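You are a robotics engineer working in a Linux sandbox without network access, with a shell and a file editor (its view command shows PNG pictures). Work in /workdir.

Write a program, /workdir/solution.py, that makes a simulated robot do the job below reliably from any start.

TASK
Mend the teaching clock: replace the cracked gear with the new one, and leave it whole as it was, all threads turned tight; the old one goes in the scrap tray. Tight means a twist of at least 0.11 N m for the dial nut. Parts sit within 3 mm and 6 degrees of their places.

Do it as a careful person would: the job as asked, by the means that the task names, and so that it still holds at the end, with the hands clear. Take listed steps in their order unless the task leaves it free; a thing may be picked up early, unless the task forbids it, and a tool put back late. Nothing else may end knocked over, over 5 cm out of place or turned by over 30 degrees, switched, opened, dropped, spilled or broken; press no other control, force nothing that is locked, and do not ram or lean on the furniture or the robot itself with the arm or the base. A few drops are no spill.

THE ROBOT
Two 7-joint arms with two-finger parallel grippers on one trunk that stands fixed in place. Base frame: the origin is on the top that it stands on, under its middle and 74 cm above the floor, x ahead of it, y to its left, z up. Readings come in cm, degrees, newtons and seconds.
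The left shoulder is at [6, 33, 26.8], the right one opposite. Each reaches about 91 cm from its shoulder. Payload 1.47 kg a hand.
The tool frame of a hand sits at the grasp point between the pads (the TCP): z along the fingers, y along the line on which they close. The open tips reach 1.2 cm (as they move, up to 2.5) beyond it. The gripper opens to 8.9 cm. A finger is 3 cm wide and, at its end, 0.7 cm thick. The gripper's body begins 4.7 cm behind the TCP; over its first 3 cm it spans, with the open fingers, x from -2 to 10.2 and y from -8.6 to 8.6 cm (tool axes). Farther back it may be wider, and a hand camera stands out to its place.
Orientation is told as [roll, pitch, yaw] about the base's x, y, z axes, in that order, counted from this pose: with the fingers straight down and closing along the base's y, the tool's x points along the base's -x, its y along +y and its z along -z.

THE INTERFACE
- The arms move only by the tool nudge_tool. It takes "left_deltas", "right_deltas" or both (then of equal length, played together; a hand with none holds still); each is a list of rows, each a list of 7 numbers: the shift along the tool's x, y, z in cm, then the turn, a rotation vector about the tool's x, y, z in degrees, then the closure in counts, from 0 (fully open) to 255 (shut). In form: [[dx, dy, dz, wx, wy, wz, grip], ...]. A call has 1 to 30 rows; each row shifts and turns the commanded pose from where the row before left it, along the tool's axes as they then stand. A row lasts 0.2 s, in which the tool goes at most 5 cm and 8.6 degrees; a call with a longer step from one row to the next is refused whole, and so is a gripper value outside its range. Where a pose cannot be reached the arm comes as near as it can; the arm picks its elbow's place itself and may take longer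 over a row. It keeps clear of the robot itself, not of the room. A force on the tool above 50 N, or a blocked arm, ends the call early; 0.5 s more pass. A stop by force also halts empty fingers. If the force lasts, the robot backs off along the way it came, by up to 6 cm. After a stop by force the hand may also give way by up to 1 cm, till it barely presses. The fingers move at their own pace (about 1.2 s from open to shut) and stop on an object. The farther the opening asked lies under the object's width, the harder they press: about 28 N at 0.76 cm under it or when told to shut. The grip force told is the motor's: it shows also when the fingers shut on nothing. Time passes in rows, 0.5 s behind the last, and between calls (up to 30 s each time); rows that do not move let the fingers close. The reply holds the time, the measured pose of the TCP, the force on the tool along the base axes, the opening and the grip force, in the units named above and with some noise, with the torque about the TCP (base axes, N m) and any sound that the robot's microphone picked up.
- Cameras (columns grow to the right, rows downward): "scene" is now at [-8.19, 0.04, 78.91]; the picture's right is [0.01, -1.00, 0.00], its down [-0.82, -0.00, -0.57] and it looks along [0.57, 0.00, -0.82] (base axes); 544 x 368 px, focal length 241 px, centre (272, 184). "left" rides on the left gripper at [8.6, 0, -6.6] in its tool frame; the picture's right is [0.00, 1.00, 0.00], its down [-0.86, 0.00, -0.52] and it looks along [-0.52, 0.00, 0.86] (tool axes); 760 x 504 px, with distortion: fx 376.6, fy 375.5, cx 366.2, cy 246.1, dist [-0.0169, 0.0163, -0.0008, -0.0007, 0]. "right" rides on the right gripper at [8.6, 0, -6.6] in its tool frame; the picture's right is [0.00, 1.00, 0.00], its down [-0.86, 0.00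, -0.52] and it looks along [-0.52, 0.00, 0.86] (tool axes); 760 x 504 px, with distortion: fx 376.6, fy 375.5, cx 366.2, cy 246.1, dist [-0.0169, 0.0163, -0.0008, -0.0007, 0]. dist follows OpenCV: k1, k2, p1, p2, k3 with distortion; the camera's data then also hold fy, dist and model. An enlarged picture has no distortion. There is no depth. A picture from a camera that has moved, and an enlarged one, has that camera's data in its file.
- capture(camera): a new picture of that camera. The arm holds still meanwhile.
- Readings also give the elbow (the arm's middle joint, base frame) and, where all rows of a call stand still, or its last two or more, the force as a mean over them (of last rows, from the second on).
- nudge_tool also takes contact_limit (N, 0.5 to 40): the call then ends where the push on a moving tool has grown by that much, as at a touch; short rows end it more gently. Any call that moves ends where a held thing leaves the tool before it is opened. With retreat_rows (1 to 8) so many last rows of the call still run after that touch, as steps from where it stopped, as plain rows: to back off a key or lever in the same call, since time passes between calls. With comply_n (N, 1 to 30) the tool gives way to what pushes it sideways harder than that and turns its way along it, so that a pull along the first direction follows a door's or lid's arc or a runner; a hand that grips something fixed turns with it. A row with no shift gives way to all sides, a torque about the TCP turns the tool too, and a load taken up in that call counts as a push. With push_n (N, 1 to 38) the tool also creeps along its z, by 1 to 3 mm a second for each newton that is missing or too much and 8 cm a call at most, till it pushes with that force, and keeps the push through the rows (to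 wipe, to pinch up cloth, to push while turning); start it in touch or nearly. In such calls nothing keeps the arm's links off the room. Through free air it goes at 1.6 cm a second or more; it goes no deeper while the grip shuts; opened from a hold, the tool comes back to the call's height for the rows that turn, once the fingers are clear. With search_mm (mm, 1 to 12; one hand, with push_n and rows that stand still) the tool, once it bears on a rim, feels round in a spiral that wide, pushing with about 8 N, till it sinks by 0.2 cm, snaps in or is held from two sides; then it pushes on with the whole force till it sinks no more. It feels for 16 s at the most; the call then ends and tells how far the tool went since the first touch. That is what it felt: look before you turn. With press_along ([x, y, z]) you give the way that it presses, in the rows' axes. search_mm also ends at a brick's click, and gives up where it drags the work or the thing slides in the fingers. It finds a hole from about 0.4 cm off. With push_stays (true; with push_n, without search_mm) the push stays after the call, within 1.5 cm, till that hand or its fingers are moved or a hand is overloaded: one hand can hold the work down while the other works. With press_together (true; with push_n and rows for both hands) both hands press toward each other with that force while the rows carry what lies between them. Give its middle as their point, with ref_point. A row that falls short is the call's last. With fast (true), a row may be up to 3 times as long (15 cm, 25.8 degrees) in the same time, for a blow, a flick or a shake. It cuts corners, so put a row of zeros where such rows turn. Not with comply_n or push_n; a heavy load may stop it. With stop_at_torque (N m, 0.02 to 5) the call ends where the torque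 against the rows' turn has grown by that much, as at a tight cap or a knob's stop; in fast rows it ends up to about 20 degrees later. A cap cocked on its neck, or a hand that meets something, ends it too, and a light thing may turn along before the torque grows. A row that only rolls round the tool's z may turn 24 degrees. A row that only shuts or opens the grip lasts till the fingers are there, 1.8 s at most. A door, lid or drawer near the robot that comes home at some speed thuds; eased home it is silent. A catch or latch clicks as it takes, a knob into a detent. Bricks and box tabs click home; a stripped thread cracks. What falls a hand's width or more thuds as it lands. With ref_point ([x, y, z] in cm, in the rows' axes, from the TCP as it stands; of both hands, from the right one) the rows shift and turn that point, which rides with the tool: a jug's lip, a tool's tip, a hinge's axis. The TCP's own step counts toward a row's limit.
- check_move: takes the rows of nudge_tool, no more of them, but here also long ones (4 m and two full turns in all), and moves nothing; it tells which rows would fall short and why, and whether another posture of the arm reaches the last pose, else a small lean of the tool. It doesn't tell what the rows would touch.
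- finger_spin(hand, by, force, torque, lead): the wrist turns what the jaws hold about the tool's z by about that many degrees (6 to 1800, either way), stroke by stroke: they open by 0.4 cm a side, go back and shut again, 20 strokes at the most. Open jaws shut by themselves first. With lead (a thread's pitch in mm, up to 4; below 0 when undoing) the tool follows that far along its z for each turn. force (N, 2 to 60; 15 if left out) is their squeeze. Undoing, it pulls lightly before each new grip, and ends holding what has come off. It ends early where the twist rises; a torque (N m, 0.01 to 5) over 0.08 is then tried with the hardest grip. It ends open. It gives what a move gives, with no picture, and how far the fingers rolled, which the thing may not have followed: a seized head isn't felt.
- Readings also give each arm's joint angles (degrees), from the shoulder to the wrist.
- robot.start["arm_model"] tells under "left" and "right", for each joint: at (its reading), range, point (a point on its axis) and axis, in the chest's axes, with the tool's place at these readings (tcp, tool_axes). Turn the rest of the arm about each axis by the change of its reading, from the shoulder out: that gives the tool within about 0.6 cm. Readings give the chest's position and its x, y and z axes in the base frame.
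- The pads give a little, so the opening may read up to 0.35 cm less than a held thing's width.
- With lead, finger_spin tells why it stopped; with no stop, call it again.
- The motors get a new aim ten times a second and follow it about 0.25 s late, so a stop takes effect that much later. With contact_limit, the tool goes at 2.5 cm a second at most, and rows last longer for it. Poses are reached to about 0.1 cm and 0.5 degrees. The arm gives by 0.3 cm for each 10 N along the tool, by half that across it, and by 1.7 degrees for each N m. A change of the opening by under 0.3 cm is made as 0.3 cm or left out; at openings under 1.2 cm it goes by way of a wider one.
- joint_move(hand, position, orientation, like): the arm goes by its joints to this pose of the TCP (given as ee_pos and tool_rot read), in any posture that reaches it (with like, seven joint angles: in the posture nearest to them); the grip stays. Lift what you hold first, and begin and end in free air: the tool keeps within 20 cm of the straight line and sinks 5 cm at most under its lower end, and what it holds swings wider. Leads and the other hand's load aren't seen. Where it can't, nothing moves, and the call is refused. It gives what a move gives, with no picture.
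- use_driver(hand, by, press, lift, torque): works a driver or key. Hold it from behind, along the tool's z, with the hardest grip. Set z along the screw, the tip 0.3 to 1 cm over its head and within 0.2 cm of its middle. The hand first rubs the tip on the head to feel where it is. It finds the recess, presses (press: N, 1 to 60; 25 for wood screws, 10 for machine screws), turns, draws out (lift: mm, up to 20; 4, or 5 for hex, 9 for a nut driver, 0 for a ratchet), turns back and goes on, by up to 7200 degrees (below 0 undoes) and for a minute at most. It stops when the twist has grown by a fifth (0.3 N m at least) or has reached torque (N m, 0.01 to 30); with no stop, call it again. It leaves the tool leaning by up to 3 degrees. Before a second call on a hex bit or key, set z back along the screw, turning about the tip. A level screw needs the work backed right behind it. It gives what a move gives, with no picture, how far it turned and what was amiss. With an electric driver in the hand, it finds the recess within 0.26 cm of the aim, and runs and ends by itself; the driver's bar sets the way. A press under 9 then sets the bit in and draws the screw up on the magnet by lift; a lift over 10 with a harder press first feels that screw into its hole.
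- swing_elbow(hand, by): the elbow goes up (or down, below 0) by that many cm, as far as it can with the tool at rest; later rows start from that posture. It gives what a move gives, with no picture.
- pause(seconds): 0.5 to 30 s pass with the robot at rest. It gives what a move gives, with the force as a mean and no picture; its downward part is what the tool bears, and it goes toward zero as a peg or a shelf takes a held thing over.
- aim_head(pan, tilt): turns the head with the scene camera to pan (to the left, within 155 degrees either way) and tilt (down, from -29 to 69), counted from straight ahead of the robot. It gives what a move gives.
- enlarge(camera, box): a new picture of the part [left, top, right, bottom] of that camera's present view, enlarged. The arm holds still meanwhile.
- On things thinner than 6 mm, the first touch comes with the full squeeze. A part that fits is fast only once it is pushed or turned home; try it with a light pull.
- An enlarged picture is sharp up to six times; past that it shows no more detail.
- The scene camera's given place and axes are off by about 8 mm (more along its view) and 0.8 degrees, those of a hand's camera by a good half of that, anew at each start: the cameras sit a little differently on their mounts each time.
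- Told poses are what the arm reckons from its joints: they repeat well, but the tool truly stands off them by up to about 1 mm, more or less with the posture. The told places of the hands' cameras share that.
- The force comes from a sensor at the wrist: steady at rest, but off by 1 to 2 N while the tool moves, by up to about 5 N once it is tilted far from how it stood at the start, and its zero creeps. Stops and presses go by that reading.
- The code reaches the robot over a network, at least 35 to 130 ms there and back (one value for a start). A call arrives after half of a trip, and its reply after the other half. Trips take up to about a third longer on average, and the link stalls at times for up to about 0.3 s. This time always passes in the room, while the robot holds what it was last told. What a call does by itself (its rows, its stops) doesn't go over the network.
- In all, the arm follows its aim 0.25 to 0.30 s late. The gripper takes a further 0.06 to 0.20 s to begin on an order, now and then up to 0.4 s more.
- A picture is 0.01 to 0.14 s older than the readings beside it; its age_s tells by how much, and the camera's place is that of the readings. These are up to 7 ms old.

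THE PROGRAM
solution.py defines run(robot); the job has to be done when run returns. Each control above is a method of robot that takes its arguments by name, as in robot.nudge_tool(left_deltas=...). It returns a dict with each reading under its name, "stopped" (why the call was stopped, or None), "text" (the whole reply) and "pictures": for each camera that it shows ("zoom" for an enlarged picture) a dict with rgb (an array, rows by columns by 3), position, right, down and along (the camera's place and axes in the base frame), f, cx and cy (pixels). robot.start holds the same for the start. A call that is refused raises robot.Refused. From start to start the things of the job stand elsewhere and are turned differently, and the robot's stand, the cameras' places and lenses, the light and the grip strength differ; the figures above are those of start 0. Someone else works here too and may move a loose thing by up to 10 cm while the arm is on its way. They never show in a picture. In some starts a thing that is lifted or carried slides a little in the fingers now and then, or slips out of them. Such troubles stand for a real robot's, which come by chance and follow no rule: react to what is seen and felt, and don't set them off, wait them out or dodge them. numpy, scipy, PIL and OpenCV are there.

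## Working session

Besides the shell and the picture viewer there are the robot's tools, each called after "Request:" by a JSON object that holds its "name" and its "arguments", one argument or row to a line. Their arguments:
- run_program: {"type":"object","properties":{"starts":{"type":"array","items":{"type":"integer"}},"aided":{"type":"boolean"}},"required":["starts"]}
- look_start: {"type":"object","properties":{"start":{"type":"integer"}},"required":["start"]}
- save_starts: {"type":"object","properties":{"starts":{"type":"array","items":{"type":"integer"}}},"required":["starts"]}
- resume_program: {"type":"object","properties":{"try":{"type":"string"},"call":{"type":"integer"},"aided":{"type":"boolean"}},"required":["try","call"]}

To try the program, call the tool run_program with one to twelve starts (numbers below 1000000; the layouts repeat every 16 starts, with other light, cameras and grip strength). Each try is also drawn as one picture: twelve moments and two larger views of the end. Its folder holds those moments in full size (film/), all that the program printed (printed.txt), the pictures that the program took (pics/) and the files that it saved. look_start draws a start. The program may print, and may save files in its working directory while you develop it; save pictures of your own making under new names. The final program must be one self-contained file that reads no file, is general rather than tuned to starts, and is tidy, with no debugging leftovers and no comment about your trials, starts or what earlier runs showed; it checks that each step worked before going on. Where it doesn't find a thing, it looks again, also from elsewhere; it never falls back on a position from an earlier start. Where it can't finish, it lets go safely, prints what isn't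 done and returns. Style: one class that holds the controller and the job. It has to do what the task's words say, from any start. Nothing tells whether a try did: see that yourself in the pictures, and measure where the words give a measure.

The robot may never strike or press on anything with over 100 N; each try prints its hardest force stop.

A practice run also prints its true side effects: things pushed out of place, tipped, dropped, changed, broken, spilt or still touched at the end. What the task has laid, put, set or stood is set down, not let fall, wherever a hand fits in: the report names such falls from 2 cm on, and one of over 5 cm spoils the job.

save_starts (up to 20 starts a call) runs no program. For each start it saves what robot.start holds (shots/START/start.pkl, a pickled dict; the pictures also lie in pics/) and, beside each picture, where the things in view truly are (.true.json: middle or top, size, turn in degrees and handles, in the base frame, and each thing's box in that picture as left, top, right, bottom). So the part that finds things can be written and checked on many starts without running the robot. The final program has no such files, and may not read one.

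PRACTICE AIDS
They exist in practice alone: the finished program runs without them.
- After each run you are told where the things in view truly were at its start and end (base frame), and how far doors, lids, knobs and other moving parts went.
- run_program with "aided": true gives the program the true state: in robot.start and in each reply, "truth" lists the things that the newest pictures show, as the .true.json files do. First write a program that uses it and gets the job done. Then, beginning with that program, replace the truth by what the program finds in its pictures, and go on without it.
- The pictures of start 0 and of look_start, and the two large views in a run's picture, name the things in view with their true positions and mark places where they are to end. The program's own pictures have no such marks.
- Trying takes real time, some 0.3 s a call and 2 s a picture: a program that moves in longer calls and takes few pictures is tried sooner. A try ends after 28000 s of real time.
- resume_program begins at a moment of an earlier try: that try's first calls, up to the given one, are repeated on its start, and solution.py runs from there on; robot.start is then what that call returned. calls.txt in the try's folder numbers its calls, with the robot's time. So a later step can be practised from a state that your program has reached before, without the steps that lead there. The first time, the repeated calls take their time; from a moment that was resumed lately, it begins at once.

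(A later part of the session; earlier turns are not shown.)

Request:
{"name": "run_program", "arguments": {
  "starts": [0,1,2,3,8,12,6,4],
  "aided": true
}}

```text
start 0: the program ran to its end; ended at 376 s after 328 calls; force stops 2, the hardest at 50 N; side effects: none; picture: runs/010_start0/film.png
truly, at the start (base frame, cm): teaching clock dial middle [46.6, -6.0, 4.5], turned 41.0 degrees; new gear middle [65.2, 0.8, 1.9], turned 41.0 degrees; hour hand middle [47.7, -5.1, 4.9], turned 41.0 degrees; minute hand middle [43.9, -2.9, 6.3], turned 131.0 degrees; dial nut middle [46.6, -6.0, 7.8], turned 41.0 degrees; cracked gear middle [49.3, -9.2, 3.9], turned 41.0 degrees; scrap tray top [23.2, -15.6, 1.2], turned 41.0 degrees; leaflet middle [21.7, 22.1, 13.3], turned 51.0 degrees; clock lesson board middle [46.6, -6.0, 0.9], turned 41.0 degrees
truly, at the end (base frame, cm): teaching clock dial middle [46.6, -6.0, 4.5], turned 41.0 degrees; new gear middle [49.4, -9.2, 3.9], turned 41.0 degrees; hour hand middle [47.7, -5.0, 4.9], turned 41.0 degrees; minute hand middle [38.2, -15.9, 2.0], turned 111.0 degrees; dial nut middle [37.0, -18.2, 1.4], turned -31.0 degrees; cracked gear middle [23.3, -15.6, 2.3], turned 41.0 degrees; scrap tray top [23.2, -15.6, 1.2], turned 41.0 degrees; clock lesson board middle [46.6, -6.0, 0.9], turned 41.0 degrees; scrap tray middle [23.2, -15.6, 1.9], turned 41.0 degrees; leaflet middle [21.7, 22.1, 13.3], turned 51.0 degrees

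start 1: the program ran to its end; ended at 458 s after 358 calls; force stops 0; side effects: none; picture: runs/010_start1/film.png
truly, at the start (base frame, cm): teaching clock dial middle [49.4, -5.8, 4.5], turned 91.0 degrees; new gear middle [56.0, 12.8, 1.9], turned 91.0 degrees; hour hand middle [49.3, -4.3, 4.9], turned 91.0 degrees; minute hand middle [45.3, -5.9, 6.3], turned -179.0 degrees; dial nut middle [49.4, -5.8, 7.8], turned 91.0 degrees; cracked gear middle [53.6, -5.7, 3.9], turned 91.0 degrees; scrap tray top [41.8, -29.9, 1.2], turned 91.0 degrees; scrap tray middle [41.8, -29.9, 1.9], turned 91.0 degrees; leaflet middle [20.8, 0.8, 13.3], turned 91.0 degrees; clock lesson board middle [49.4, -5.8, 0.9], turned 91.0 degrees
truly, at the end (base frame, cm): teaching clock dial middle [49.4, -5.8, 4.5], turned 91.0 degrees; new gear middle [53.6, -5.7, 3.9], turned 89.0 degrees; hour hand middle [49.4, -4.4, 4.9], turned 91.0 degrees; minute hand middle [45.4, -5.6, 6.2], turned 178.0 degrees; dial nut middle [49.4, -5.8, 7.8], turned 108.0 degrees; cracked gear middle [41.9, -29.9, 2.3], turned 91.0 degrees; scrap tray top [41.8, -29.9, 1.2], turned 91.0 degrees; clock lesson board middle [49.4, -5.8, 0.9], turned 91.0 degrees; leaflet middle [20.8, 0.8, 13.3], turned 91.0 degrees; scrap tray middle [41.8, -29.9, 1.9], turned 91.0 degrees

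start 2: the program ran to its end; ended at 381 s after 352 calls; force stops 0; side effects: none; picture: runs/010_start2/film.png
truly, at the start (base frame, cm): teaching clock dial middle [51.1, -21.6, 4.5], turned -1.0 degrees; new gear middle [69.5, -28.9, 1.9], turned -1.0 degrees; hour hand middle [52.5, -21.7, 4.9], turned -1.0 degrees; minute hand middle [51.2, -17.6, 6.3], turned 89.0 degrees; dial nut middle [51.1, -21.6, 7.8], turned -1.0 degrees; cracked gear middle [51.0, -25.8, 3.9], turned -1.0 degrees; scrap tray top [27.2, -13.3, 1.2], turned -1.0 degrees; leaflet middle [34.2, 11.7, 13.3], turned -8.0 degrees; clock lesson board middle [51.1, -21.6, 0.9], turned -1.0 degrees; scrap tray middle [27.2, -13.3, 1.9], turned -1.0 degrees
truly, at the end (base frame, cm): teaching clock dial middle [51.2, -21.6, 4.5], turned -1.0 degrees; new gear middle [51.1, -25.8, 3.9], turned 0.0 degrees; hour hand middle [52.6, -21.7, 4.9], turned -1.0 degrees; minute hand middle [51.3, -17.6, 6.3], turned 89.0 degrees; dial nut middle [51.2, -21.6, 7.8], turned 134.0 degrees; cracked gear middle [27.4, -13.2, 2.3], turned -1.0 degrees; scrap tray top [27.3, -13.2, 1.2], turned -1.0 degrees; clock lesson board middle [51.1, -21.6, 0.9], turned -1.0 degrees; scrap tray middle [27.3, -13.2, 1.9], turned -1.0 degrees; leaflet middle [34.2, 11.7, 13.3], turned -8.0 degrees

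start 3: the program ran to its end; ended at 349 s after 338 calls; force stops 0; side effects: none; picture: runs/010_start3/film.png
truly, at the start (base frame, cm): teaching clock dial middle [40.2, 2.2, 4.5], turned 137.0 degrees; new gear middle [31.4, 20.0, 1.9], turned 137.0 degrees; hour hand middle [39.1, 3.2, 4.9], turned 137.0 degrees; minute hand middle [37.4, -0.7, 6.3], turned -133.0 degrees; dial nut middle [40.2, 2.2, 7.8], turned 137.0 degrees; cracked gear middle [43.1, 5.3, 3.9], turned 137.0 degrees; scrap tray top [52.3, -20.0, 1.2], turned 137.0 degrees; clock lesson board middle [40.2, 2.2, 0.9], turned 137.0 degrees; scrap tray middle [52.3, -20.0, 1.9], turned 137.0 degrees
truly, at the end (base frame, cm): teaching clock dial middle [40.2, 2.2, 4.5], turned 137.0 degrees; new gear middle [43.1, 5.3, 3.9], turned 137.0 degrees; hour hand middle [39.2, 3.2, 4.9], turned 137.0 degrees; minute hand middle [36.9, -0.1, 6.2], turned -144.0 degrees; dial nut middle [40.2, 2.2, 8.3], turned 32.0 degrees; cracked gear middle [52.4, -20.1, 2.3], turned 136.0 degrees; scrap tray top [52.3, -20.0, 1.2], turned 137.0 degrees; clock lesson board middle [40.2, 2.2, 0.9], turned 137.0 degrees; scrap tray middle [52.3, -20.0, 1.9], turned 137.0 degrees

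start 8: the program ran to its end; ended at 388 s after 354 calls; force stops 0; side effects: none; picture: runs/010_start8/film.png
truly, at the start (base frame, cm): teaching clock dial middle [44.9, 2.2, 4.5], turned 49.0 degrees; new gear middle [62.2, 11.7, 1.9], turned 49.0 degrees; hour hand middle [45.8, 3.3, 4.9], turned 49.0 degrees; minute hand middle [41.8, 4.8, 6.3], turned 139.0 degrees; dial nut middle [44.9, 2.2, 7.8], turned 49.0 degrees; cracked gear middle [48.1, -0.6, 3.9], turned 49.0 degrees; scrap tray top [23.2, -10.9, 1.2], turned 49.0 degrees; leaflet middle [28.5, 30.5, 13.3], turned 46.0 degrees; clock lesson board middle [44.9, 2.2, 0.9], turned 49.0 degrees; scrap tray middle [23.2, -10.9, 1.9], turned 49.0 degrees
truly, at the end (base frame, cm): teaching clock dial middle [44.9, 2.1, 4.5], turned 49.0 degrees; new gear middle [48.1, -0.6, 3.9], turned 50.0 degrees; hour hand middle [45.8, 3.2, 4.9], turned 49.0 degrees; minute hand middle [42.0, 5.0, 6.3], turned 136.0 degrees; dial nut middle [44.9, 2.1, 7.8], turned 158.0 degrees; cracked gear middle [23.0, -10.8, 2.3], turned 50.0 degrees; scrap tray top [23.2, -10.9, 1.2], turned 49.0 degrees; clock lesson board middle [44.9, 2.2, 0.9], turned 49.0 degrees; scrap tray middle [23.2, -10.9, 1.9], turned 49.0 degrees; leaflet middle [28.5, 30.5, 13.3], turned 46.0 degrees

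start 12: the program ran to its end; ended at 413 s after 348 calls; force stops 0; side effects: none; picture: runs/010_start12/film.png
truly, at the start (base frame, cm): teaching clock dial middle [36.9, 2.8, 4.5], turned 135.0 degrees; new gear middle [28.9, 20.9, 1.9], turned 135.0 degrees; hour hand middle [35.9, 3.8, 4.9], turned 135.0 degrees; minute hand middle [34.0, -0.1, 6.3], turned -135.0 degrees; dial nut middle [36.9, 2.8, 7.8], turned 135.0 degrees; cracked gear middle [39.9, 5.8, 3.9], turned 135.0 degrees; scrap tray top [48.1, -19.9, 1.2], turned 135.0 degrees; leaflet middle [21.6, -24.4, 13.3], turned 136.0 degrees; clock lesson board middle [36.9, 2.8, 0.9], turned 135.0 degrees; scrap tray middle [48.1, -19.9, 1.9], turned 135.0 degrees
truly, at the end (base frame, cm): teaching clock dial middle [36.7, 2.9, 4.5], turned 135.0 degrees; new gear middle [39.7, 5.9, 3.9], turned 134.0 degrees; hour hand middle [35.7, 3.9, 4.9], turned 137.0 degrees; minute hand middle [33.8, 0.2, 6.2], turned -138.0 degrees; dial nut middle [36.7, 2.9, 8.0], turned -93.0 degrees; cracked gear middle [48.2, -19.6, 2.3], turned 134.0 degrees; scrap tray top [48.1, -19.9, 1.2], turned 135.0 degrees; clock lesson board middle [36.9, 2.8, 0.9], turned 135.0 degrees; scrap tray middle [48.1, -19.9, 1.9], turned 135.0 degrees; leaflet middle [21.8, -24.2, 13.3], turned 135.0 degrees

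start 6: the program ran to its end; ended at 336 s after 318 calls; force stops 0; side effects: none; picture: runs/010_start6/film.png
truly, at the start (base frame, cm): teaching clock dial middle [42.2, -10.2, 4.5], turned 44.0 degrees; new gear middle [60.4, -2.3, 1.9], turned 44.0 degrees; hour hand middle [43.3, -9.2, 4.9], turned 44.0 degrees; minute hand middle [39.4, -7.3, 6.3], turned 134.0 degrees; dial nut middle [42.2, -10.2, 7.8], turned 44.0 degrees; cracked gear middle [45.2, -13.2, 3.9], turned 44.0 degrees; scrap tray top [19.5, -21.2, 1.2], turned 44.0 degrees; clock lesson board middle [42.2, -10.2, 0.9], turned 44.0 degrees; leaflet middle [22.7, 19.6, 13.3], turned 62.0 degrees; scrap tray middle [19.5, -21.2, 1.9], turned 44.0 degrees
truly, at the end (base frame, cm): teaching clock dial middle [42.2, -10.2, 4.5], turned 44.0 degrees; new gear middle [45.2, -13.2, 3.9], turned 50.0 degrees; hour hand middle [43.2, -9.3, 4.9], turned 44.0 degrees; minute hand middle [39.2, -7.5, 6.2], turned 139.0 degrees; dial nut middle [42.2, -10.2, 8.5], turned 85.0 degrees; cracked gear middle [19.5, -21.1, 2.3], turned 45.0 degrees; scrap tray top [19.5, -21.2, 1.2], turned 44.0 degrees; clock lesson board middle [42.2, -10.2, 0.9], turned 44.0 degrees; scrap tray middle [19.5, -21.2, 1.9], turned 44.0 degrees; leaflet middle [22.7, 19.6, 13.3], turned 62.0 degrees

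start 4: the program ran to its end; ended at 380 s after 303 calls; force stops 0; side effects: none; picture: runs/010_start4/film.png
truly, at the start (base frame, cm): teaching clock dial middle [51.9, -20.4, 4.5], turned 4.0 degrees; new gear middle [70.8, -26.1, 1.9], turned 4.0 degrees; hour hand middle [53.3, -20.3, 4.9], turned 4.0 degrees; minute hand middle [51.6, -16.3, 6.3], turned 94.0 degrees; dial nut middle [51.9, -20.4, 7.8], turned 4.0 degrees; cracked gear middle [52.2, -24.6, 3.9], turned 4.0 degrees; scrap tray top [27.4, -14.0, 1.2], turned 4.0 degrees; leaflet middle [37.6, 9.8, 13.3], turned -3.0 degrees; scrap tray middle [27.4, -14.0, 1.9], turned 4.0 degrees; clock lesson board middle [51.9, -20.4, 0.9], turned 4.0 degrees
truly, at the end (base frame, cm): teaching clock dial middle [52.0, -20.3, 4.5], turned 4.0 degrees; new gear middle [52.3, -24.5, 3.9], turned 9.0 degrees; hour hand middle [53.4, -20.1, 4.9], turned 9.0 degrees; minute hand middle [51.9, -16.3, 6.3], turned 91.0 degrees; dial nut middle [52.0, -20.3, 7.8], turned 142.0 degrees; cracked gear middle [27.3, -14.1, 2.3], turned 8.0 degrees; scrap tray top [27.5, -14.0, 1.2], turned 4.0 degrees; clock lesson board middle [52.0, -20.4, 0.9], turned 4.0 degrees; scrap tray middle [27.5, -14.0, 1.9], turned 4.0 degrees; leaflet middle [37.6, 9.8, 13.3], turned -3.0 degrees
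```

```bash
cd /workdir; d=$(ls -d runs/*start0 | tail -1); echo $d; cat $d/log.txt | sed 's/; the commanded pose.*//; s/stop None//; s/(.* hand): the force on the tool changed by as much as was asked/CONTACT/' | cut -c1-170
```

```text
runs/010_start0
parked t 2.7 [47.96, 32.99, 45.99] [-0.2, 0.1, 0.0] F [0.0, -0.7, -0.5] M [0.1, -0.01, 0.0] op 8.88 0.1 
jm t 7.5 [46.63, -6.01, 29.97] [0.0, 0.0, -146.7] F [-0.2, -0.6, 0.7] M [0.09, -0.04, -0.01] op 8.88 0.1 
above t 8.7 [46.55, -5.94, 18.05] [0.0, -0.2, -146.2] F [0.1, -0.2, 0.7] M [0.03, 0.02, -0.01] op 3.83 0.0 
at t 13.6 [46.6, -6.04, 10.04] [0.0, 0.1, 68.6] F [0.0, 0.0, 0.7] M [0.0, -0.01, 0.01] op 3.83 0.1 
grip t 15.0 [46.59, -6.02, 9.99] [0.1, 0.1, 68.5] F [-1.4, 0.0, 0.8] M [0.06, 0.02, -0.04] op 2.68 28.0 
  loosen t 15.8 [46.59, -6.02, 9.99] [0.1, 0.1, 71.3] F [-0.7, 0.0, 0.3] M [0.06, -0.02, -0.21] op 2.68 27.9 
  loosen t 16.5 [46.6, -6.02, 9.99] [0.1, 0.1, 74.4] F [-0.4, -0.2, 0.2] M [0.06, -0.01, -0.2] op 2.68 28.5 
  loosen t 17.3 [46.6, -6.02, 9.99] [0.1, 0.1, 77.4] F [0.1, -0.1, 0.5] M [0.02, 0.04, -0.17] op 2.68 28.2 
  loosen t 18.1 [46.6, -6.02, 9.99] [0.1, 0.1, 80.4] F [0.1, 0.1, 0.1] M [-0.01, 0.01, -0.14] op 2.68 27.6 
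  loosen t 18.9 [46.6, -6.02, 9.99] [0.1, 0.1, 83.3] F [-0.3, 0.0, 0.2] M [0.02, -0.04, -0.11] op 2.68 28.6 
  loosen t 19.7 [46.6, -6.02, 9.99] [0.1, 0.1, 86.3] F [-0.2, 0.2, 0.3] M [-0.01, -0.04, -0.11] op 2.68 27.5 
  loosen t 20.6 [46.6, -6.02, 9.99] [0.1, 0.1, 89.6] F [0.3, 0.1, 0.4] M [-0.02, 0.04, -0.09] op 2.68 28.0 
  loosen t 21.3 [46.6, -6.02, 9.99] [0.0, 0.1, 92.4] F [0.1, -0.3, 0.3] M [0.04, 0.01, -0.06] op 2.68 27.7 
  loosen t 22.1 [46.6, -6.02, 9.99] [0.0, 0.1, 95.5] F [0.0, 0.0, 0.1] M [0.0, -0.01, -0.04] op 2.68 27.5 
  loosen t 22.9 [46.61, -6.02, 10.0] [0.0, 0.1, 98.6] F [0.2, -0.3, 0.1] M [0.04, 0.03, -0.02] op 2.6 27.9 
stroke 0 t 25.7 [46.57, -6.0, 10.09] [0.2, 0.2, -1.4] F [-0.1, 0.8, 0.9] M [0.01, 0.02, -0.04] op 2.6 27.4 
stroke 1 t 34.4 [46.55, -6.01, 10.2] [0.2, 0.2, -1.0] F [-2.4, 0.2, 0.5] M [0.05, 0.03, 0.0] op 2.79 28.7 
stroke 2 t 43.3 [46.59, -6.0, 10.35] [0.2, -0.1, -1.1] F [0.5, -0.2, 0.6] M [0.04, 0.06, -0.03] op 2.6 28.2 
stroke 3 t 52.0 [46.53, -6.01, 10.47] [0.2, 0.2, -1.3] F [-2.3, 0.6, 0.2] M [-0.04, 0.02, -0.03] op 2.79 28.1 
stroke 4 t 60.6 [46.61, -6.01, 10.65] [0.1, -0.1, -1.4] F [0.2, -0.6, 0.6] M [0.05, 0.03, -0.02] op 2.6 27.6 
pull t 61.6 [46.61, -6.01, 10.65] [0.1, -0.1, -1.4] F [2.0, 0.7, -4.6] M [0.07, -0.02, 0.01] op 2.6 28.2 
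stroke 5 t 71.7 [46.61, -6.0, 10.73] [0.1, 0.2, -1.1] F [0.7, -0.4, -0.6] M [0.08, 0.02, 0.01] op 2.79 27.8 
pull t 72.7 [46.6, -6.0, 10.73] [0.1, 0.2, -1.1] F [2.5, 0.8, -5.0] M [0.1, -0.02, 0.01] op 2.79 27.9 
stroke 6 t 83.4 [46.55, -6.01, 10.97] [0.3, 0.3, -1.1] F [-1.8, 1.3, 1.4] M [0.1, 0.02, -0.01] op 2.6 28.2 
pull t 84.4 [46.55, -6.01, 10.97] [0.2, 0.3, -1.4] F [-2.4, 0.3, -0.5] M [0.11, 0.01, 0.01] op 2.6 27.3 
stroke 7 t 93.7 [46.6, -6.01, 10.97] [0.1, 0.3, -1.4] F [-0.9, -0.3, 0.6] M [0.06, -0.06, -0.01] op 2.79 27.6 
pull t 94.7 [46.69, -6.05, 11.24] [0.1, 0.2, -1.5] F [-0.3, -0.7, -0.2] M [0.08, -0.04, -0.02] op 2.79 27.7 
pull2 t 95.7 [46.62, -6.07, 11.46] [0.1, 0.2, -1.5] F [-0.2, -0.5, 0.0] M [0.06, -0.04, -0.01] op 2.79 28.1 
      dial nut [ 0.01 -0.14  9.  ] -179.0 0 [8.4, 9.6]
      minute hand [0.01 3.97 6.2 ] 90.0 6 [5.1, 7.2]
put dial nut t 103.5 [36.53, -18.71, 3.81] [0.0, 0.1, 131.0] F [-0.4, -0.5, 0.7] M [0.07, -0.06, -0.01] op 2.76 27.2 stop stopped in row 3 CONTACT
      dial nut [-15.95  -2.96   1.4 ] -52.0 0 [0.8, 2.0]
at minute hand t 110.3 [46.62, -6.04, 8.7] [0.0, 0.1, 130.9] F [0.4, -0.2, 0.8] M [0.01, 0.06, -0.02] op 3.76 0.0 
grip minute hand t 111.7 [46.61, -6.06, 8.66] [0.0, 0.1, 130.9] F [0.7, -0.1, 0.6] M [0.05, -0.02, 0.0] op 2.2 27.1 
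      minute hand [0.07 4.05 6.6 ] 88.0 1 [5.9, 7.2]
lift t 114.0 [46.57, -5.99, 12.97] [0.0, 0.1, 130.9] F [0.1, -0.6, 0.2] M [0.07, 0.01, 0.0] op 2.2 27.7 
      minute hand [ 0.14  4.12 10.9 ] 88.0 1 [10.3, 11.5]
put minute hand t 119.4 [38.65, -28.79, 3.26] [0.0, 0.0, 130.9] F [-0.5, -0.3, 4.7] M [0.05, 0.09, 0.01] op 0.0 22.6 
      minute hand [-12.61  -2.16   2.2 ] 67.0 170 [0.7, 3.7]
at hour hand t 130.1 [46.62, -5.97, 7.22] [0.0, -0.3, -139.3] F [0.0, -0.3, 0.7] M [0.04, 0.0, -0.01] op 4.0 0.1 
grip hour hand t 131.5 [46.6, -5.98, 7.2] [0.0, -0.3, -139.3] F [-0.1, -0.3, 0.6] M [0.04, -0.01, -0.01] op 2.2 28.3 
      hour hand [ 1.42 -0.04  4.9 ] 0.0 0 [3.9, 6.0]
lift t 133.9 [46.6, -6.0, 12.47] [-0.3, 0.0, -138.8] F [0.5, -0.9, 0.1] M [0.11, 0.07, 0.01] op 2.2 27.7 
      hour hand [ 1.49  0.03 10.2 ] 0.0 0 [9.1, 11.3]
put hour hand t 139.1 [57.63, 5.67, 4.17] [0.0, -0.1, -138.8] F [0.2, -0.5, 0.6] M [0.04, 0.04, 0.0] op 2.2 28.3 stop stopped in row 7 CONTACT
      hour hand [17.4   1.57  1.9 ] 0.0 0 [0.8, 2.9]
at cracked gear t 147.7 [49.36, -9.19, 6.16] [-0.3, -0.1, -138.8] F [0.2, -1.0, 2.2] M [0.14, 0.02, -0.02] op 4.0 0.0 
grip cracked gear t 149.1 [49.32, -9.2, 6.13] [-0.3, -0.1, -138.8] F [0.2, -0.7, 0.4] M [0.07, 0.03, -0.01] op 1.6 28.0 
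      cracked gear [-0.06 -4.19  3.9 ] 0.0 0 [2.8, 4.9]
lift t 151.6 [49.3, -9.18, 12.5] [0.0, 0.3, -139.3] F [0.3, -0.7, 0.2] M [0.08, 0.05, 0.0] op 1.6 28.3 
      cracked gear [ 0.01 -4.25 10.2 ] 0.0 1 [9.1, 11.3]
put cracked gear t 156.7 [23.27, -15.69, 4.49] [-0.2, -0.3, -138.8] F [-0.1, -0.3, 1.1] M [0.01, 0.0, -0.01] op 1.6 27.6 stop stopped in row 6 CONTACT
      cracked gear [-24.02   8.03   2.3 ] 0.0 0 [1.2, 3.3]
at new gear t 166.4 [65.19, 0.87, 4.2] [0.0, 0.0, -139.1] F [0.0, -0.4, 0.3] M [0.03, 0.0, -0.01] op 3.72 0.1 
grip new gear t 167.8 [65.19, 0.86, 4.18] [0.0, 0.0, -139.2] F [0.1, -0.3, 0.3] M [0.01, 0.01, -0.01] op 1.6 27.8 
      new gear [18.42 -7.01  1.9 ] 0.0 0 [0.8, 2.9]
lift t 170.5 [65.23, 0.78, 12.46] [0.0, -0.1, -138.6] F [0.1, -0.8, 0.0] M [0.1, 0.01, 0.01] op 1.6 27.5 
      new gear [18.43 -7.15 10.1 ] 0.0 0 [9.0, 11.1]
over new gear t 173.2 [49.38, -9.14, 8.13] [-0.1, 0.0, -139.2] F [-0.2, -0.6, 0.0] M [0.07, -0.04, -0.01] op 1.6 27.4 
      new gear [-0.06 -4.19  5.7 ] 0.0 0 [4.7, 6.8]
  insert 0.09 t 177.1 [49.42, -9.15, 6.19] [-0.1, -0.1, -139.2] F [-0.5, -0.6, 0.5] M [0.04, -0.06, -0.01] op 1.6 27.4 stop stopped in row 16 CONTACT
      new gear [ 0.01 -4.25  3.9 ] 0.0 0 [2.8, 4.9]
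      new gear [ 0.01 -4.25  3.9 ] 0.0 0 [2.8, 4.9]
at hour hand t 187.0 [57.64, 5.65, 4.17] [-0.2, -0.1, -139.0] F [0.1, -0.4, 0.6] M [0.03, 0.01, 0.0] op 3.8 0.1 
grip hour hand t 188.4 [57.64, 5.63, 4.16] [-0.2, -0.1, -139.0] F [0.0, -0.4, 0.5] M [0.01, 0.01, 0.0] op 2.2 28.3 
      hour hand [17.4   1.57  1.9 ] 0.0 0 [0.8, 2.9]
lift t 191.1 [57.57, 5.68, 12.45] [-0.3, -0.1, -139.0] F [0.0, -0.3, -0.1] M [0.03, -0.01, -0.01] op 2.2 27.8 
      hour hand [17.46  1.65 10.2 ] 0.0 0 [9.1, 11.2]
over hour hand t 196.9 [46.59, -5.96, 12.06] [-0.3, -0.3, -139.0] F [-0.3, -0.5, -0.1] M [0.04, -0.05, 0.0] op 2.2 27.8 
      hour hand [1.49 0.03 9.7 ] 0.0 0 [8.7, 10.8]
  insert 0.35 t 203.7 [46.6, -5.97, 7.55] [-0.2, -0.3, -139.0] F [-0.1, -0.6, 0.2] M [0.07, -0.03, -0.02] op 2.2 27.7 
  insert 0.03 t 205.4 [46.62, -5.99, 7.23] [-0.2, -0.2, -139.0] F [0.1, -0.9, 0.8] M [0.09, 0.03, 0.0] op 2.2 28.4 stop stopped in row 5 CONTACT
      hour hand [1.49 0.03 4.9 ] 0.0 1 [3.8, 6.0]
      hour hand [1.49 0.03 4.9 ] 0.0 0 [3.9, 6.0]
at minute hand t 216.7 [38.52, -28.74, 3.24] [0.0, 0.0, 131.1] F [-2.2, 1.2, 9.2] M [0.17, 0.1, 0.03] op 3.8 0.9 
grip minute hand t 218.4 [38.48, -28.91, 3.27] [0.1, -0.1, 130.8] F [-0.8, -0.8, 2.9] M [0.03, -0.07, -0.01] op 0.0 22.5 stop stopped in row 1 (right hand): the force on 
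      minute hand [-12.61  -2.16   2.2 ] 67.0 170 [0.7, 3.6]
lift t 221.9 [38.55, -28.84, 12.99] [-0.1, 0.0, 130.8] F [-0.1, -0.7, 0.0] M [0.09, -0.02, 0.0] op 0.0 22.4 
      minute hand [-12.61  -2.16   2.2 ] 67.0 170 [0.7, 3.6]
over minute hand t 227.1 [46.6, -6.05, 11.39] [0.0, 0.2, 130.7] F [-0.4, -0.4, 0.5] M [0.04, -0.06, -0.01] op 0.0 22.5 
      minute hand [-12.61  -2.16   2.2 ] 67.0 170 [0.7, 3.6]
  insert 2.07 t 229.3 [46.66, -6.01, 10.72] [0.0, 0.2, 130.7] F [-0.1, -0.5, 1.0] M [0.04, -0.04, -0.01] op 0.0 23.0 stop stopped in row 7 CONTACT
  insert 2.07 t 230.7 [46.65, -6.0, 10.72] [0.0, 0.2, 130.8] F [0.0, -0.4, 0.9] M [0.05, -0.02, -0.01] op 0.0 23.2 stop stopped in row 4 CONTACT
  search 2.07 t 247.8 [46.62, -5.66, 10.72] [-0.1, 0.2, 130.8] F [-1.4, -4.0, 8.3] M [-0.06, 0.09, 0.0] op 0.0 22.1 
, tilt: [0.3, 55.0]
stops so far: 1, the hardest at 50 N
  insert 2.05 t 249.0 [46.59, -5.55, 10.7] [-0.1, 0.1, 130.8] F [0.3, -0.8, 1.0] M [0.04, 0.04, 0.01] op 0.0 22.3 stop stopped in row 3 CONTACT
  search 2.03 t 266.2 [46.14, -5.35, 10.68] [-0.3, 0.4, 130.6] F [-0.4, -4.1, 8.6] M [-0.05, -0.06, -0.01] op 0.0 22.5 
, tilt: [0.3, 55.0]
stops so far: 1, the hardest at 50 N
  insert 2.04 t 267.4 [46.07, -5.29, 10.69] [-0.2, 0.5, 130.6] F [0.5, -1.1, 1.1] M [0.03, -0.02, 0.0] op 0.0 22.7 stop stopped in row 3 CONTACT
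  search 2.04 t 284.6 [46.05, -4.97, 10.69] [-0.2, 0.2, 130.9] F [-2.1, -4.5, 8.7] M [-0.12, -0.01, -0.03] op 0.0 22.7 
, tilt: [0.3, 55.0]
stops so far: 1, the hardest at 50 N
      minute hand [-12.61  -2.16   2.2 ] 67.0 170 [0.7, 3.6]
      minute hand [-12.61  -2.16   2.2 ] 67.0 170 [0.7, 3.6]
at dial nut t 294.4 [36.51, -18.74, 3.88] [0.3, 0.1, 130.9] F [1.2, 3.6, 8.0] M [0.19, -0.1, 0.04] op 4.39 3.3 
grip dial nut t 295.7 [36.43, -18.88, 4.62] [0.0, -0.3, 131.1] F [-10.3, -3.5, 31.7] M [0.17, -0.07, 0.05] op 1.64 27.9 
      dial nut [-15.74  -3.01   1.6 ] -55.0 12 [0.6, 2.6]
lift t 298.1 [36.43, -18.99, 13.03] [0.2, -0.3, 131.0] F [-0.1, -0.4, 0.8] M [0.04, -0.01, 0.0] op 0.0 21.5 
      dial nut [-15.25  -2.91   1.4 ] -72.0 0 [0.8, 2.0]
      dial nut [-15.25  -2.91   1.4 ] -72.0 0 [0.8, 2.0]
nut touch t 306.4 [46.62, -6.02, 10.71] [0.0, 0.1, -1.4] F [-0.4, -0.8, 0.9] M [0.07, -0.03, 0.0] op 0.0 21.7 stop stopped in row 10 CONTACT
      dial nut [-15.25  -2.91   1.4 ] -72.0 0 [0.8, 2.0]
nut press t 307.4 [46.64, -6.01, 10.7] [0.0, 0.0, -1.4] F [-0.3, -0.6, 2.4] M [0.05, -0.01, -0.01] op 0.0 21.7 
screw 0 t 311.3 [46.61, -6.07, 10.7] [-0.2, -0.3, 68.2] F [-0.2, -0.7, 5.3] M [0.04, -0.07, 0.0] op 0.0 21.9 
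  pull t 312.5 [46.59, -6.09, 10.74] [-0.1, -0.2, 68.5] F [-0.2, -0.4, 0.4] M [0.04, -0.03, 0.0] op 0.0 21.9 
      dial nut [-15.25  -2.91   1.4 ] -72.0 0 [0.8, 2.0]
screw 1 t 320.2 [46.59, -5.98, 10.44] [0.4, -0.3, -6.9] F [0.8, 0.6, 0.6] M [0.04, -0.06, 0.01] op 0.72 27.8 stop stopped in row 2 (right hand): the torque grew by the am
      dial nut [-15.25  -2.91   1.4 ] -72.0 0 [0.8, 2.0]
      minute hand [-12.68  -2.09   2.2 ] 69.0 170 [0.7, 3.6]
      hour hand [1.49 0.03 4.9 ] 0.0 0 [3.9, 6.0]
regrip t 324.5 [46.6, -5.98, 10.39] [0.4, 0.3, -86.8] F [0.3, -0.1, 0.0] M [0.01, -0.03, -0.01] op 0.75 27.9 
  tighten t 325.3 [46.59, -5.99, 10.4] [0.6, 0.3, -88.6] F [3.0, 0.9, 0.3] M [0.02, -0.07, 0.01] op 0.75 28.0 
  tighten t 326.1 [46.6, -5.99, 10.4] [0.3, 0.4, -90.7] F [2.3, 0.3, 0.1] M [0.05, -0.11, -0.01] op 0.75 27.3 
  tighten t 326.8 [46.59, -6.0, 10.4] [0.5, 0.5, -92.6] F [2.6, 0.2, 0.0] M [0.03, -0.06, 0.02] op 0.72 27.8 
  tighten t 327.6 [46.6, -6.0, 10.4] [0.2, 0.5, -94.6] F [3.5, 0.6, 0.8] M [0.01, -0.05, 0.05] op 0.72 27.6 
  tighten t 328.4 [46.6, -5.99, 10.4] [0.4, 0.5, -96.3] F [0.6, -0.2, 0.5] M [0.03, -0.03, 0.07] op 0.72 28.0 
  tighten t 329.2 [46.59, -5.99, 10.4] [0.5, 0.6, -98.2] F [2.6, 0.2, 0.2] M [0.02, -0.06, 0.1] op 0.75 27.8 
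  tighten t 330.0 [46.6, -5.98, 10.4] [0.3, 0.5, -100.3] F [0.6, -0.1, 0.5] M [0.01, -0.05, 0.06] op 0.75 27.7 
  tighten t 330.7 [46.59, -5.98, 10.4] [0.5, 0.6, -102.5] F [2.6, 0.0, 0.4] M [0.01, -0.07, 0.07] op 0.75 27.6 
  tighten t 331.5 [46.6, -5.98, 10.4] [0.3, 0.5, -104.6] F [0.7, -0.2, 1.0] M [0.01, -0.03, 0.05] op 0.75 28.6 
  tighten t 332.3 [46.59, -5.98, 10.4] [0.4, 0.6, -106.4] F [2.7, 0.2, 0.4] M [0.04, -0.01, 0.05] op 0.75 28.0 
  tighten t 333.1 [46.6, -5.98, 10.4] [0.2, 0.5, -108.6] F [0.3, 0.2, 0.3] M [-0.01, -0.05, 0.03] op 0.75 27.9 
  tighten t 333.9 [46.59, -5.99, 10.4] [0.3, 0.7, -110.4] F [2.3, 0.4, 0.5] M [0.03, -0.09, 0.03] op 0.75 27.5 
  tighten t 334.6 [46.6, -5.99, 10.4] [0.1, 0.6, -112.7] F [0.7, -0.1, 0.6] M [0.05, -0.02, 0.02] op 0.75 28.0 
  tighten t 335.4 [46.59, -6.0, 10.4] [0.1, 0.5, -114.5] F [0.2, -0.3, 0.6] M [0.0, 0.01, 0.02] op 0.75 28.2 
  tighten t 336.2 [46.59, -5.99, 10.4] [0.1, 0.5, -116.5] F [-0.1, -0.1, 0.5] M [0.02, -0.05, 0.01] op 0.75 27.4 
  tighten t 337.0 [46.59, -5.99, 10.4] [0.1, 0.5, -118.5] F [0.4, -0.2, 0.3] M [-0.01, 0.03, 0.01] op 0.75 27.4 
  tighten t 337.8 [46.59, -5.99, 10.4] [0.1, 0.5, -120.8] F [-0.2, -0.5, 0.4] M [0.05, -0.05, 0.0] op 0.75 27.5 
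  tighten t 338.7 [46.59, -5.98, 10.4] [0.1, 0.5, -122.6] F [-0.3, -0.5, 0.3] M [0.05, -0.08, 0.02] op 0.72 27.4 
  tighten t 339.5 [46.59, -5.98, 10.4] [0.1, 0.5, -124.5] F [-0.1, -0.2, 0.4] M [0.02, -0.03, 0.06] op 0.72 27.9 
  tighten t 340.2 [46.59, -5.98, 10.4] [0.1, 0.5, -126.6] F [-0.3, -0.4, 0.5] M [0.03, -0.05, 0.07] op 0.72 28.0 
  tighten t 341.0 [46.59, -5.99, 10.4] [0.1, 0.5, -128.5] F [-0.2, -0.2, 0.4] M [0.01, -0.01, 0.11] op 0.75 27.8 
  tighten t 341.8 [46.58, -5.99, 10.4] [0.1, 0.5, -130.4] F [-0.1, 0.0, 0.2] M [-0.02, 0.01, 0.05] op 0.75 27.6 
  tighten t 342.6 [46.58, -5.99, 10.4] [0.1, 0.5, -132.3] F [0.1, -0.4, 0.6] M [0.03, 0.04, 0.06] op 0.75 27.7 
  tighten t 343.4 [46.58, -5.99, 10.4] [0.1, 0.5, -134.5] F [0.0, -0.3, 0.5] M [0.03, 0.0, 0.04] op 0.75 27.5 
  tighten t 344.2 [46.58, -5.98, 10.4] [0.1, 0.5, -136.6] F [0.2, -0.8, 0.2] M [0.09, 0.01, 0.04] op 0.75 28.1 
  tighten t 344.9 [46.58, -5.98, 10.4] [0.1, 0.5, -138.5] F [0.0, -0.6, 0.0] M [0.05, -0.03, 0.04] op 0.75 27.8 
  tighten t 345.7 [46.58, -5.98, 10.4] [0.1, 0.5, -140.5] F [0.3, -0.4, 0.5] M [0.01, 0.01, 0.06] op 0.75 27.2 
  tighten t 346.5 [46.58, -5.98, 10.4] [0.1, 0.5, -142.8] F [-0.1, -0.3, 0.5] M [0.0, -0.02, 0.03] op 0.75 28.1 
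  tighten t 347.3 [46.58, -5.98, 10.4] [0.1, 0.5, -144.5] F [-0.3, 0.0, 0.8] M [-0.01, -0.03, 0.02] op 0.75 27.6 
  tighten t 348.1 [46.57, -5.98, 10.4] [0.1, 0.5, -146.5] F [-0.3, -0.2, 0.8] M [0.04, 0.0, 0.0] op 0.75 28.0 
  tighten t 348.9 [46.57, -5.98, 10.4] [0.1, 0.4, -148.6] F [-0.5, -0.3, 0.6] M [0.06, -0.05, -0.01] op 0.75 28.5 
  tighten t 349.6 [46.57, -5.98, 10.4] [0.1, 0.4, -150.5] F [-0.3, -0.1, 0.4] M [0.02, -0.02, -0.01] op 0.75 27.9 
  tighten t 350.4 [46.57, -5.98, 10.4] [0.1, 0.4, -152.6] F [-0.3, -0.3, 0.2] M [0.02, -0.02, 0.02] op 0.72 28.1 
  tighten t 351.2 [46.56, -5.98, 10.4] [0.1, 0.4, -154.5] F [0.0, -0.5, 0.5] M [0.04, 0.0, 0.05] op 0.72 28.1 
  tighten t 352.0 [46.56, -5.98, 10.4] [0.1, 0.4, -156.7] F [0.5, -0.3, 0.3] M [-0.01, 0.04, 0.08] op 0.72 27.7 
  tighten t 352.8 [46.56, -5.98, 10.4] [0.1, 0.4, -158.2] F [0.6, -0.2, 0.6] M [-0.02, 0.06, 0.09] op 0.75 28.7 
  tighten t 353.6 [46.56, -5.98, 10.4] [0.1, 0.4, -160.3] F [-0.2, -0.3, 0.6] M [-0.01, -0.03, 0.07] op 0.75 27.4 
  tighten t 354.4 [46.55, -5.97, 10.4] [0.1, 0.4, -162.4] F [0.1, -0.3, 0.7] M [0.01, 0.02, 0.07] op 0.75 27.5 
  tighten t 355.2 [46.55, -5.98, 10.4] [-0.1, 0.5, -164.6] F [-0.4, -0.1, 0.9] M [-0.02, -0.03, 0.06] op 0.75 27.9 
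  tighten t 355.9 [46.55, -5.98, 10.4] [-0.2, 0.5, -166.6] F [-0.1, -0.1, 0.8] M [0.02, 0.0, 0.06] op 0.75 27.8 
  tighten t 356.7 [46.55, -5.98, 10.4] [-0.2, 0.5, -168.8] F [-0.3, -0.4, 0.6] M [0.08, -0.03, 0.04] op 0.75 27.7 
  tighten t 357.5 [46.55, -5.98, 10.4] [-0.2, 0.5, -170.5] F [-0.4, -0.4, 0.7] M [0.07, -0.03, 0.05] op 0.75 28.0 
  tighten t 358.3 [46.55, -5.98, 10.4] [-0.2, 0.5, -172.5] F [-0.3, -0.5, 0.7] M [0.07, -0.03, 0.03] op 0.75 28.1 
  tighten t 359.1 [46.54, -5.97, 10.4] [-0.2, 0.5, -174.8] F [-0.1, -0.2, 0.6] M [0.01, -0.01, 0.04] op 0.75 27.8 
  tighten t 359.8 [46.54, -5.97, 10.4] [-0.2, 0.5, -176.8] F [-0.3, -0.1, 0.3] M [-0.02, -0.04, 0.01] op 0.75 28.0 
  tighten t 360.6 [46.53, -5.97, 10.4] [-0.2, 0.5, -178.5] F [-0.2, 0.1, 0.6] M [-0.05, -0.01, 0.01] op 0.75 28.1 
  tighten t 361.4 [46.53, -5.97, 10.4] [-0.2, 0.5, 179.3] F [-0.3, -0.4, 0.5] M [0.05, -0.05, -0.01] op 0.75 28.3 
  tighten t 362.2 [46.53, -5.96, 10.4] [-0.2, 0.5, 177.3] F [-0.4, -0.3, 0.3] M [0.06, -0.04, 0.03] op 0.72 27.4 
  tighten t 363.0 [46.53, -5.96, 10.4] [-0.2, 0.5, 175.3] F [-0.2, -0.2, 0.4] M [0.04, -0.01, 0.06] op 0.72 27.9 
  tighten t 363.8 [46.53, -5.96, 10.4] [-0.2, 0.4, 173.4] F [-0.1, 0.0, 0.6] M [0.01, 0.0, 0.07] op 0.72 27.8 
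  tighten t 364.5 [46.52, -5.95, 10.4] [-0.2, 0.4, 171.5] F [0.3, 0.0, 0.6] M [0.0, 0.07, 0.11] op 0.75 28.3 
  tighten t 365.3 [46.52, -5.95, 10.4] [-0.2, 0.4, 169.6] F [0.0, 0.2, 0.6] M [-0.02, 0.02, 0.08] op 0.75 28.0 
  tighten t 366.1 [46.52, -5.95, 10.4] [-0.2, 0.4, 167.7] F [0.0, -0.1, 0.5] M [0.01, 0.01, 0.06] op 0.75 28.3 
  tighten t 366.9 [46.51, -5.96, 10.41] [-0.2, 0.4, 165.6] F [-0.1, -0.4, 0.0] M [0.04, -0.01, 0.05] op 0.75 27.6 
  tighten t 367.7 [46.5, -5.96, 10.41] [-0.2, 0.4, 163.4] F [-0.1, -0.4, 0.6] M [0.04, 0.01, 0.04] op 0.75 27.8 
  tighten t 368.4 [46.5, -5.95, 10.41] [-0.2, 0.4, 161.4] F [0.0, 0.1, 0.4] M [-0.02, -0.01, 0.04] op 0.75 27.6 
  tighten t 369.2 [46.5, -5.96, 10.41] [-0.5, 0.3, 159.4] F [0.7, 0.5, 0.1] M [0.01, -0.02, 0.02] op 0.75 28.2 
  tighten t 370.0 [46.5, -5.96, 10.41] [-0.5, 0.3, 157.6] F [-0.1, -0.2, 0.0] M [0.03, 0.01, 0.02] op 0.75 27.8 
  tighten t 370.8 [46.51, -5.95, 10.41] [-0.5, 0.3, 155.6] F [-0.1, -0.4, 0.3] M [0.07, 0.0, 0.01] op 0.75 27.7 
  tighten t 371.6 [46.51, -5.95, 10.41] [-0.5, 0.3, 153.6] F [-0.2, -0.1, 0.4] M [0.03, 0.0, 0.02] op 0.75 27.8 
      dial nut [-15.25  -2.91   1.4 ] -72.0 0 [0.8, 2.0]
      minute hand [-12.83  -1.96   2.1 ] 70.0 172 [0.7, 3.4]
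      hour hand [1.49 0.03 4.9 ] 0.0 0 [3.9, 6.0]
      teaching clock dial [0.  0.  4.5] 0.0 0 [0.8, 8.3]
      dial nut [-15.25  -2.91   1.4 ] -72.0 0 [0.8, 2.0]
wall 2560.7247149944305
```

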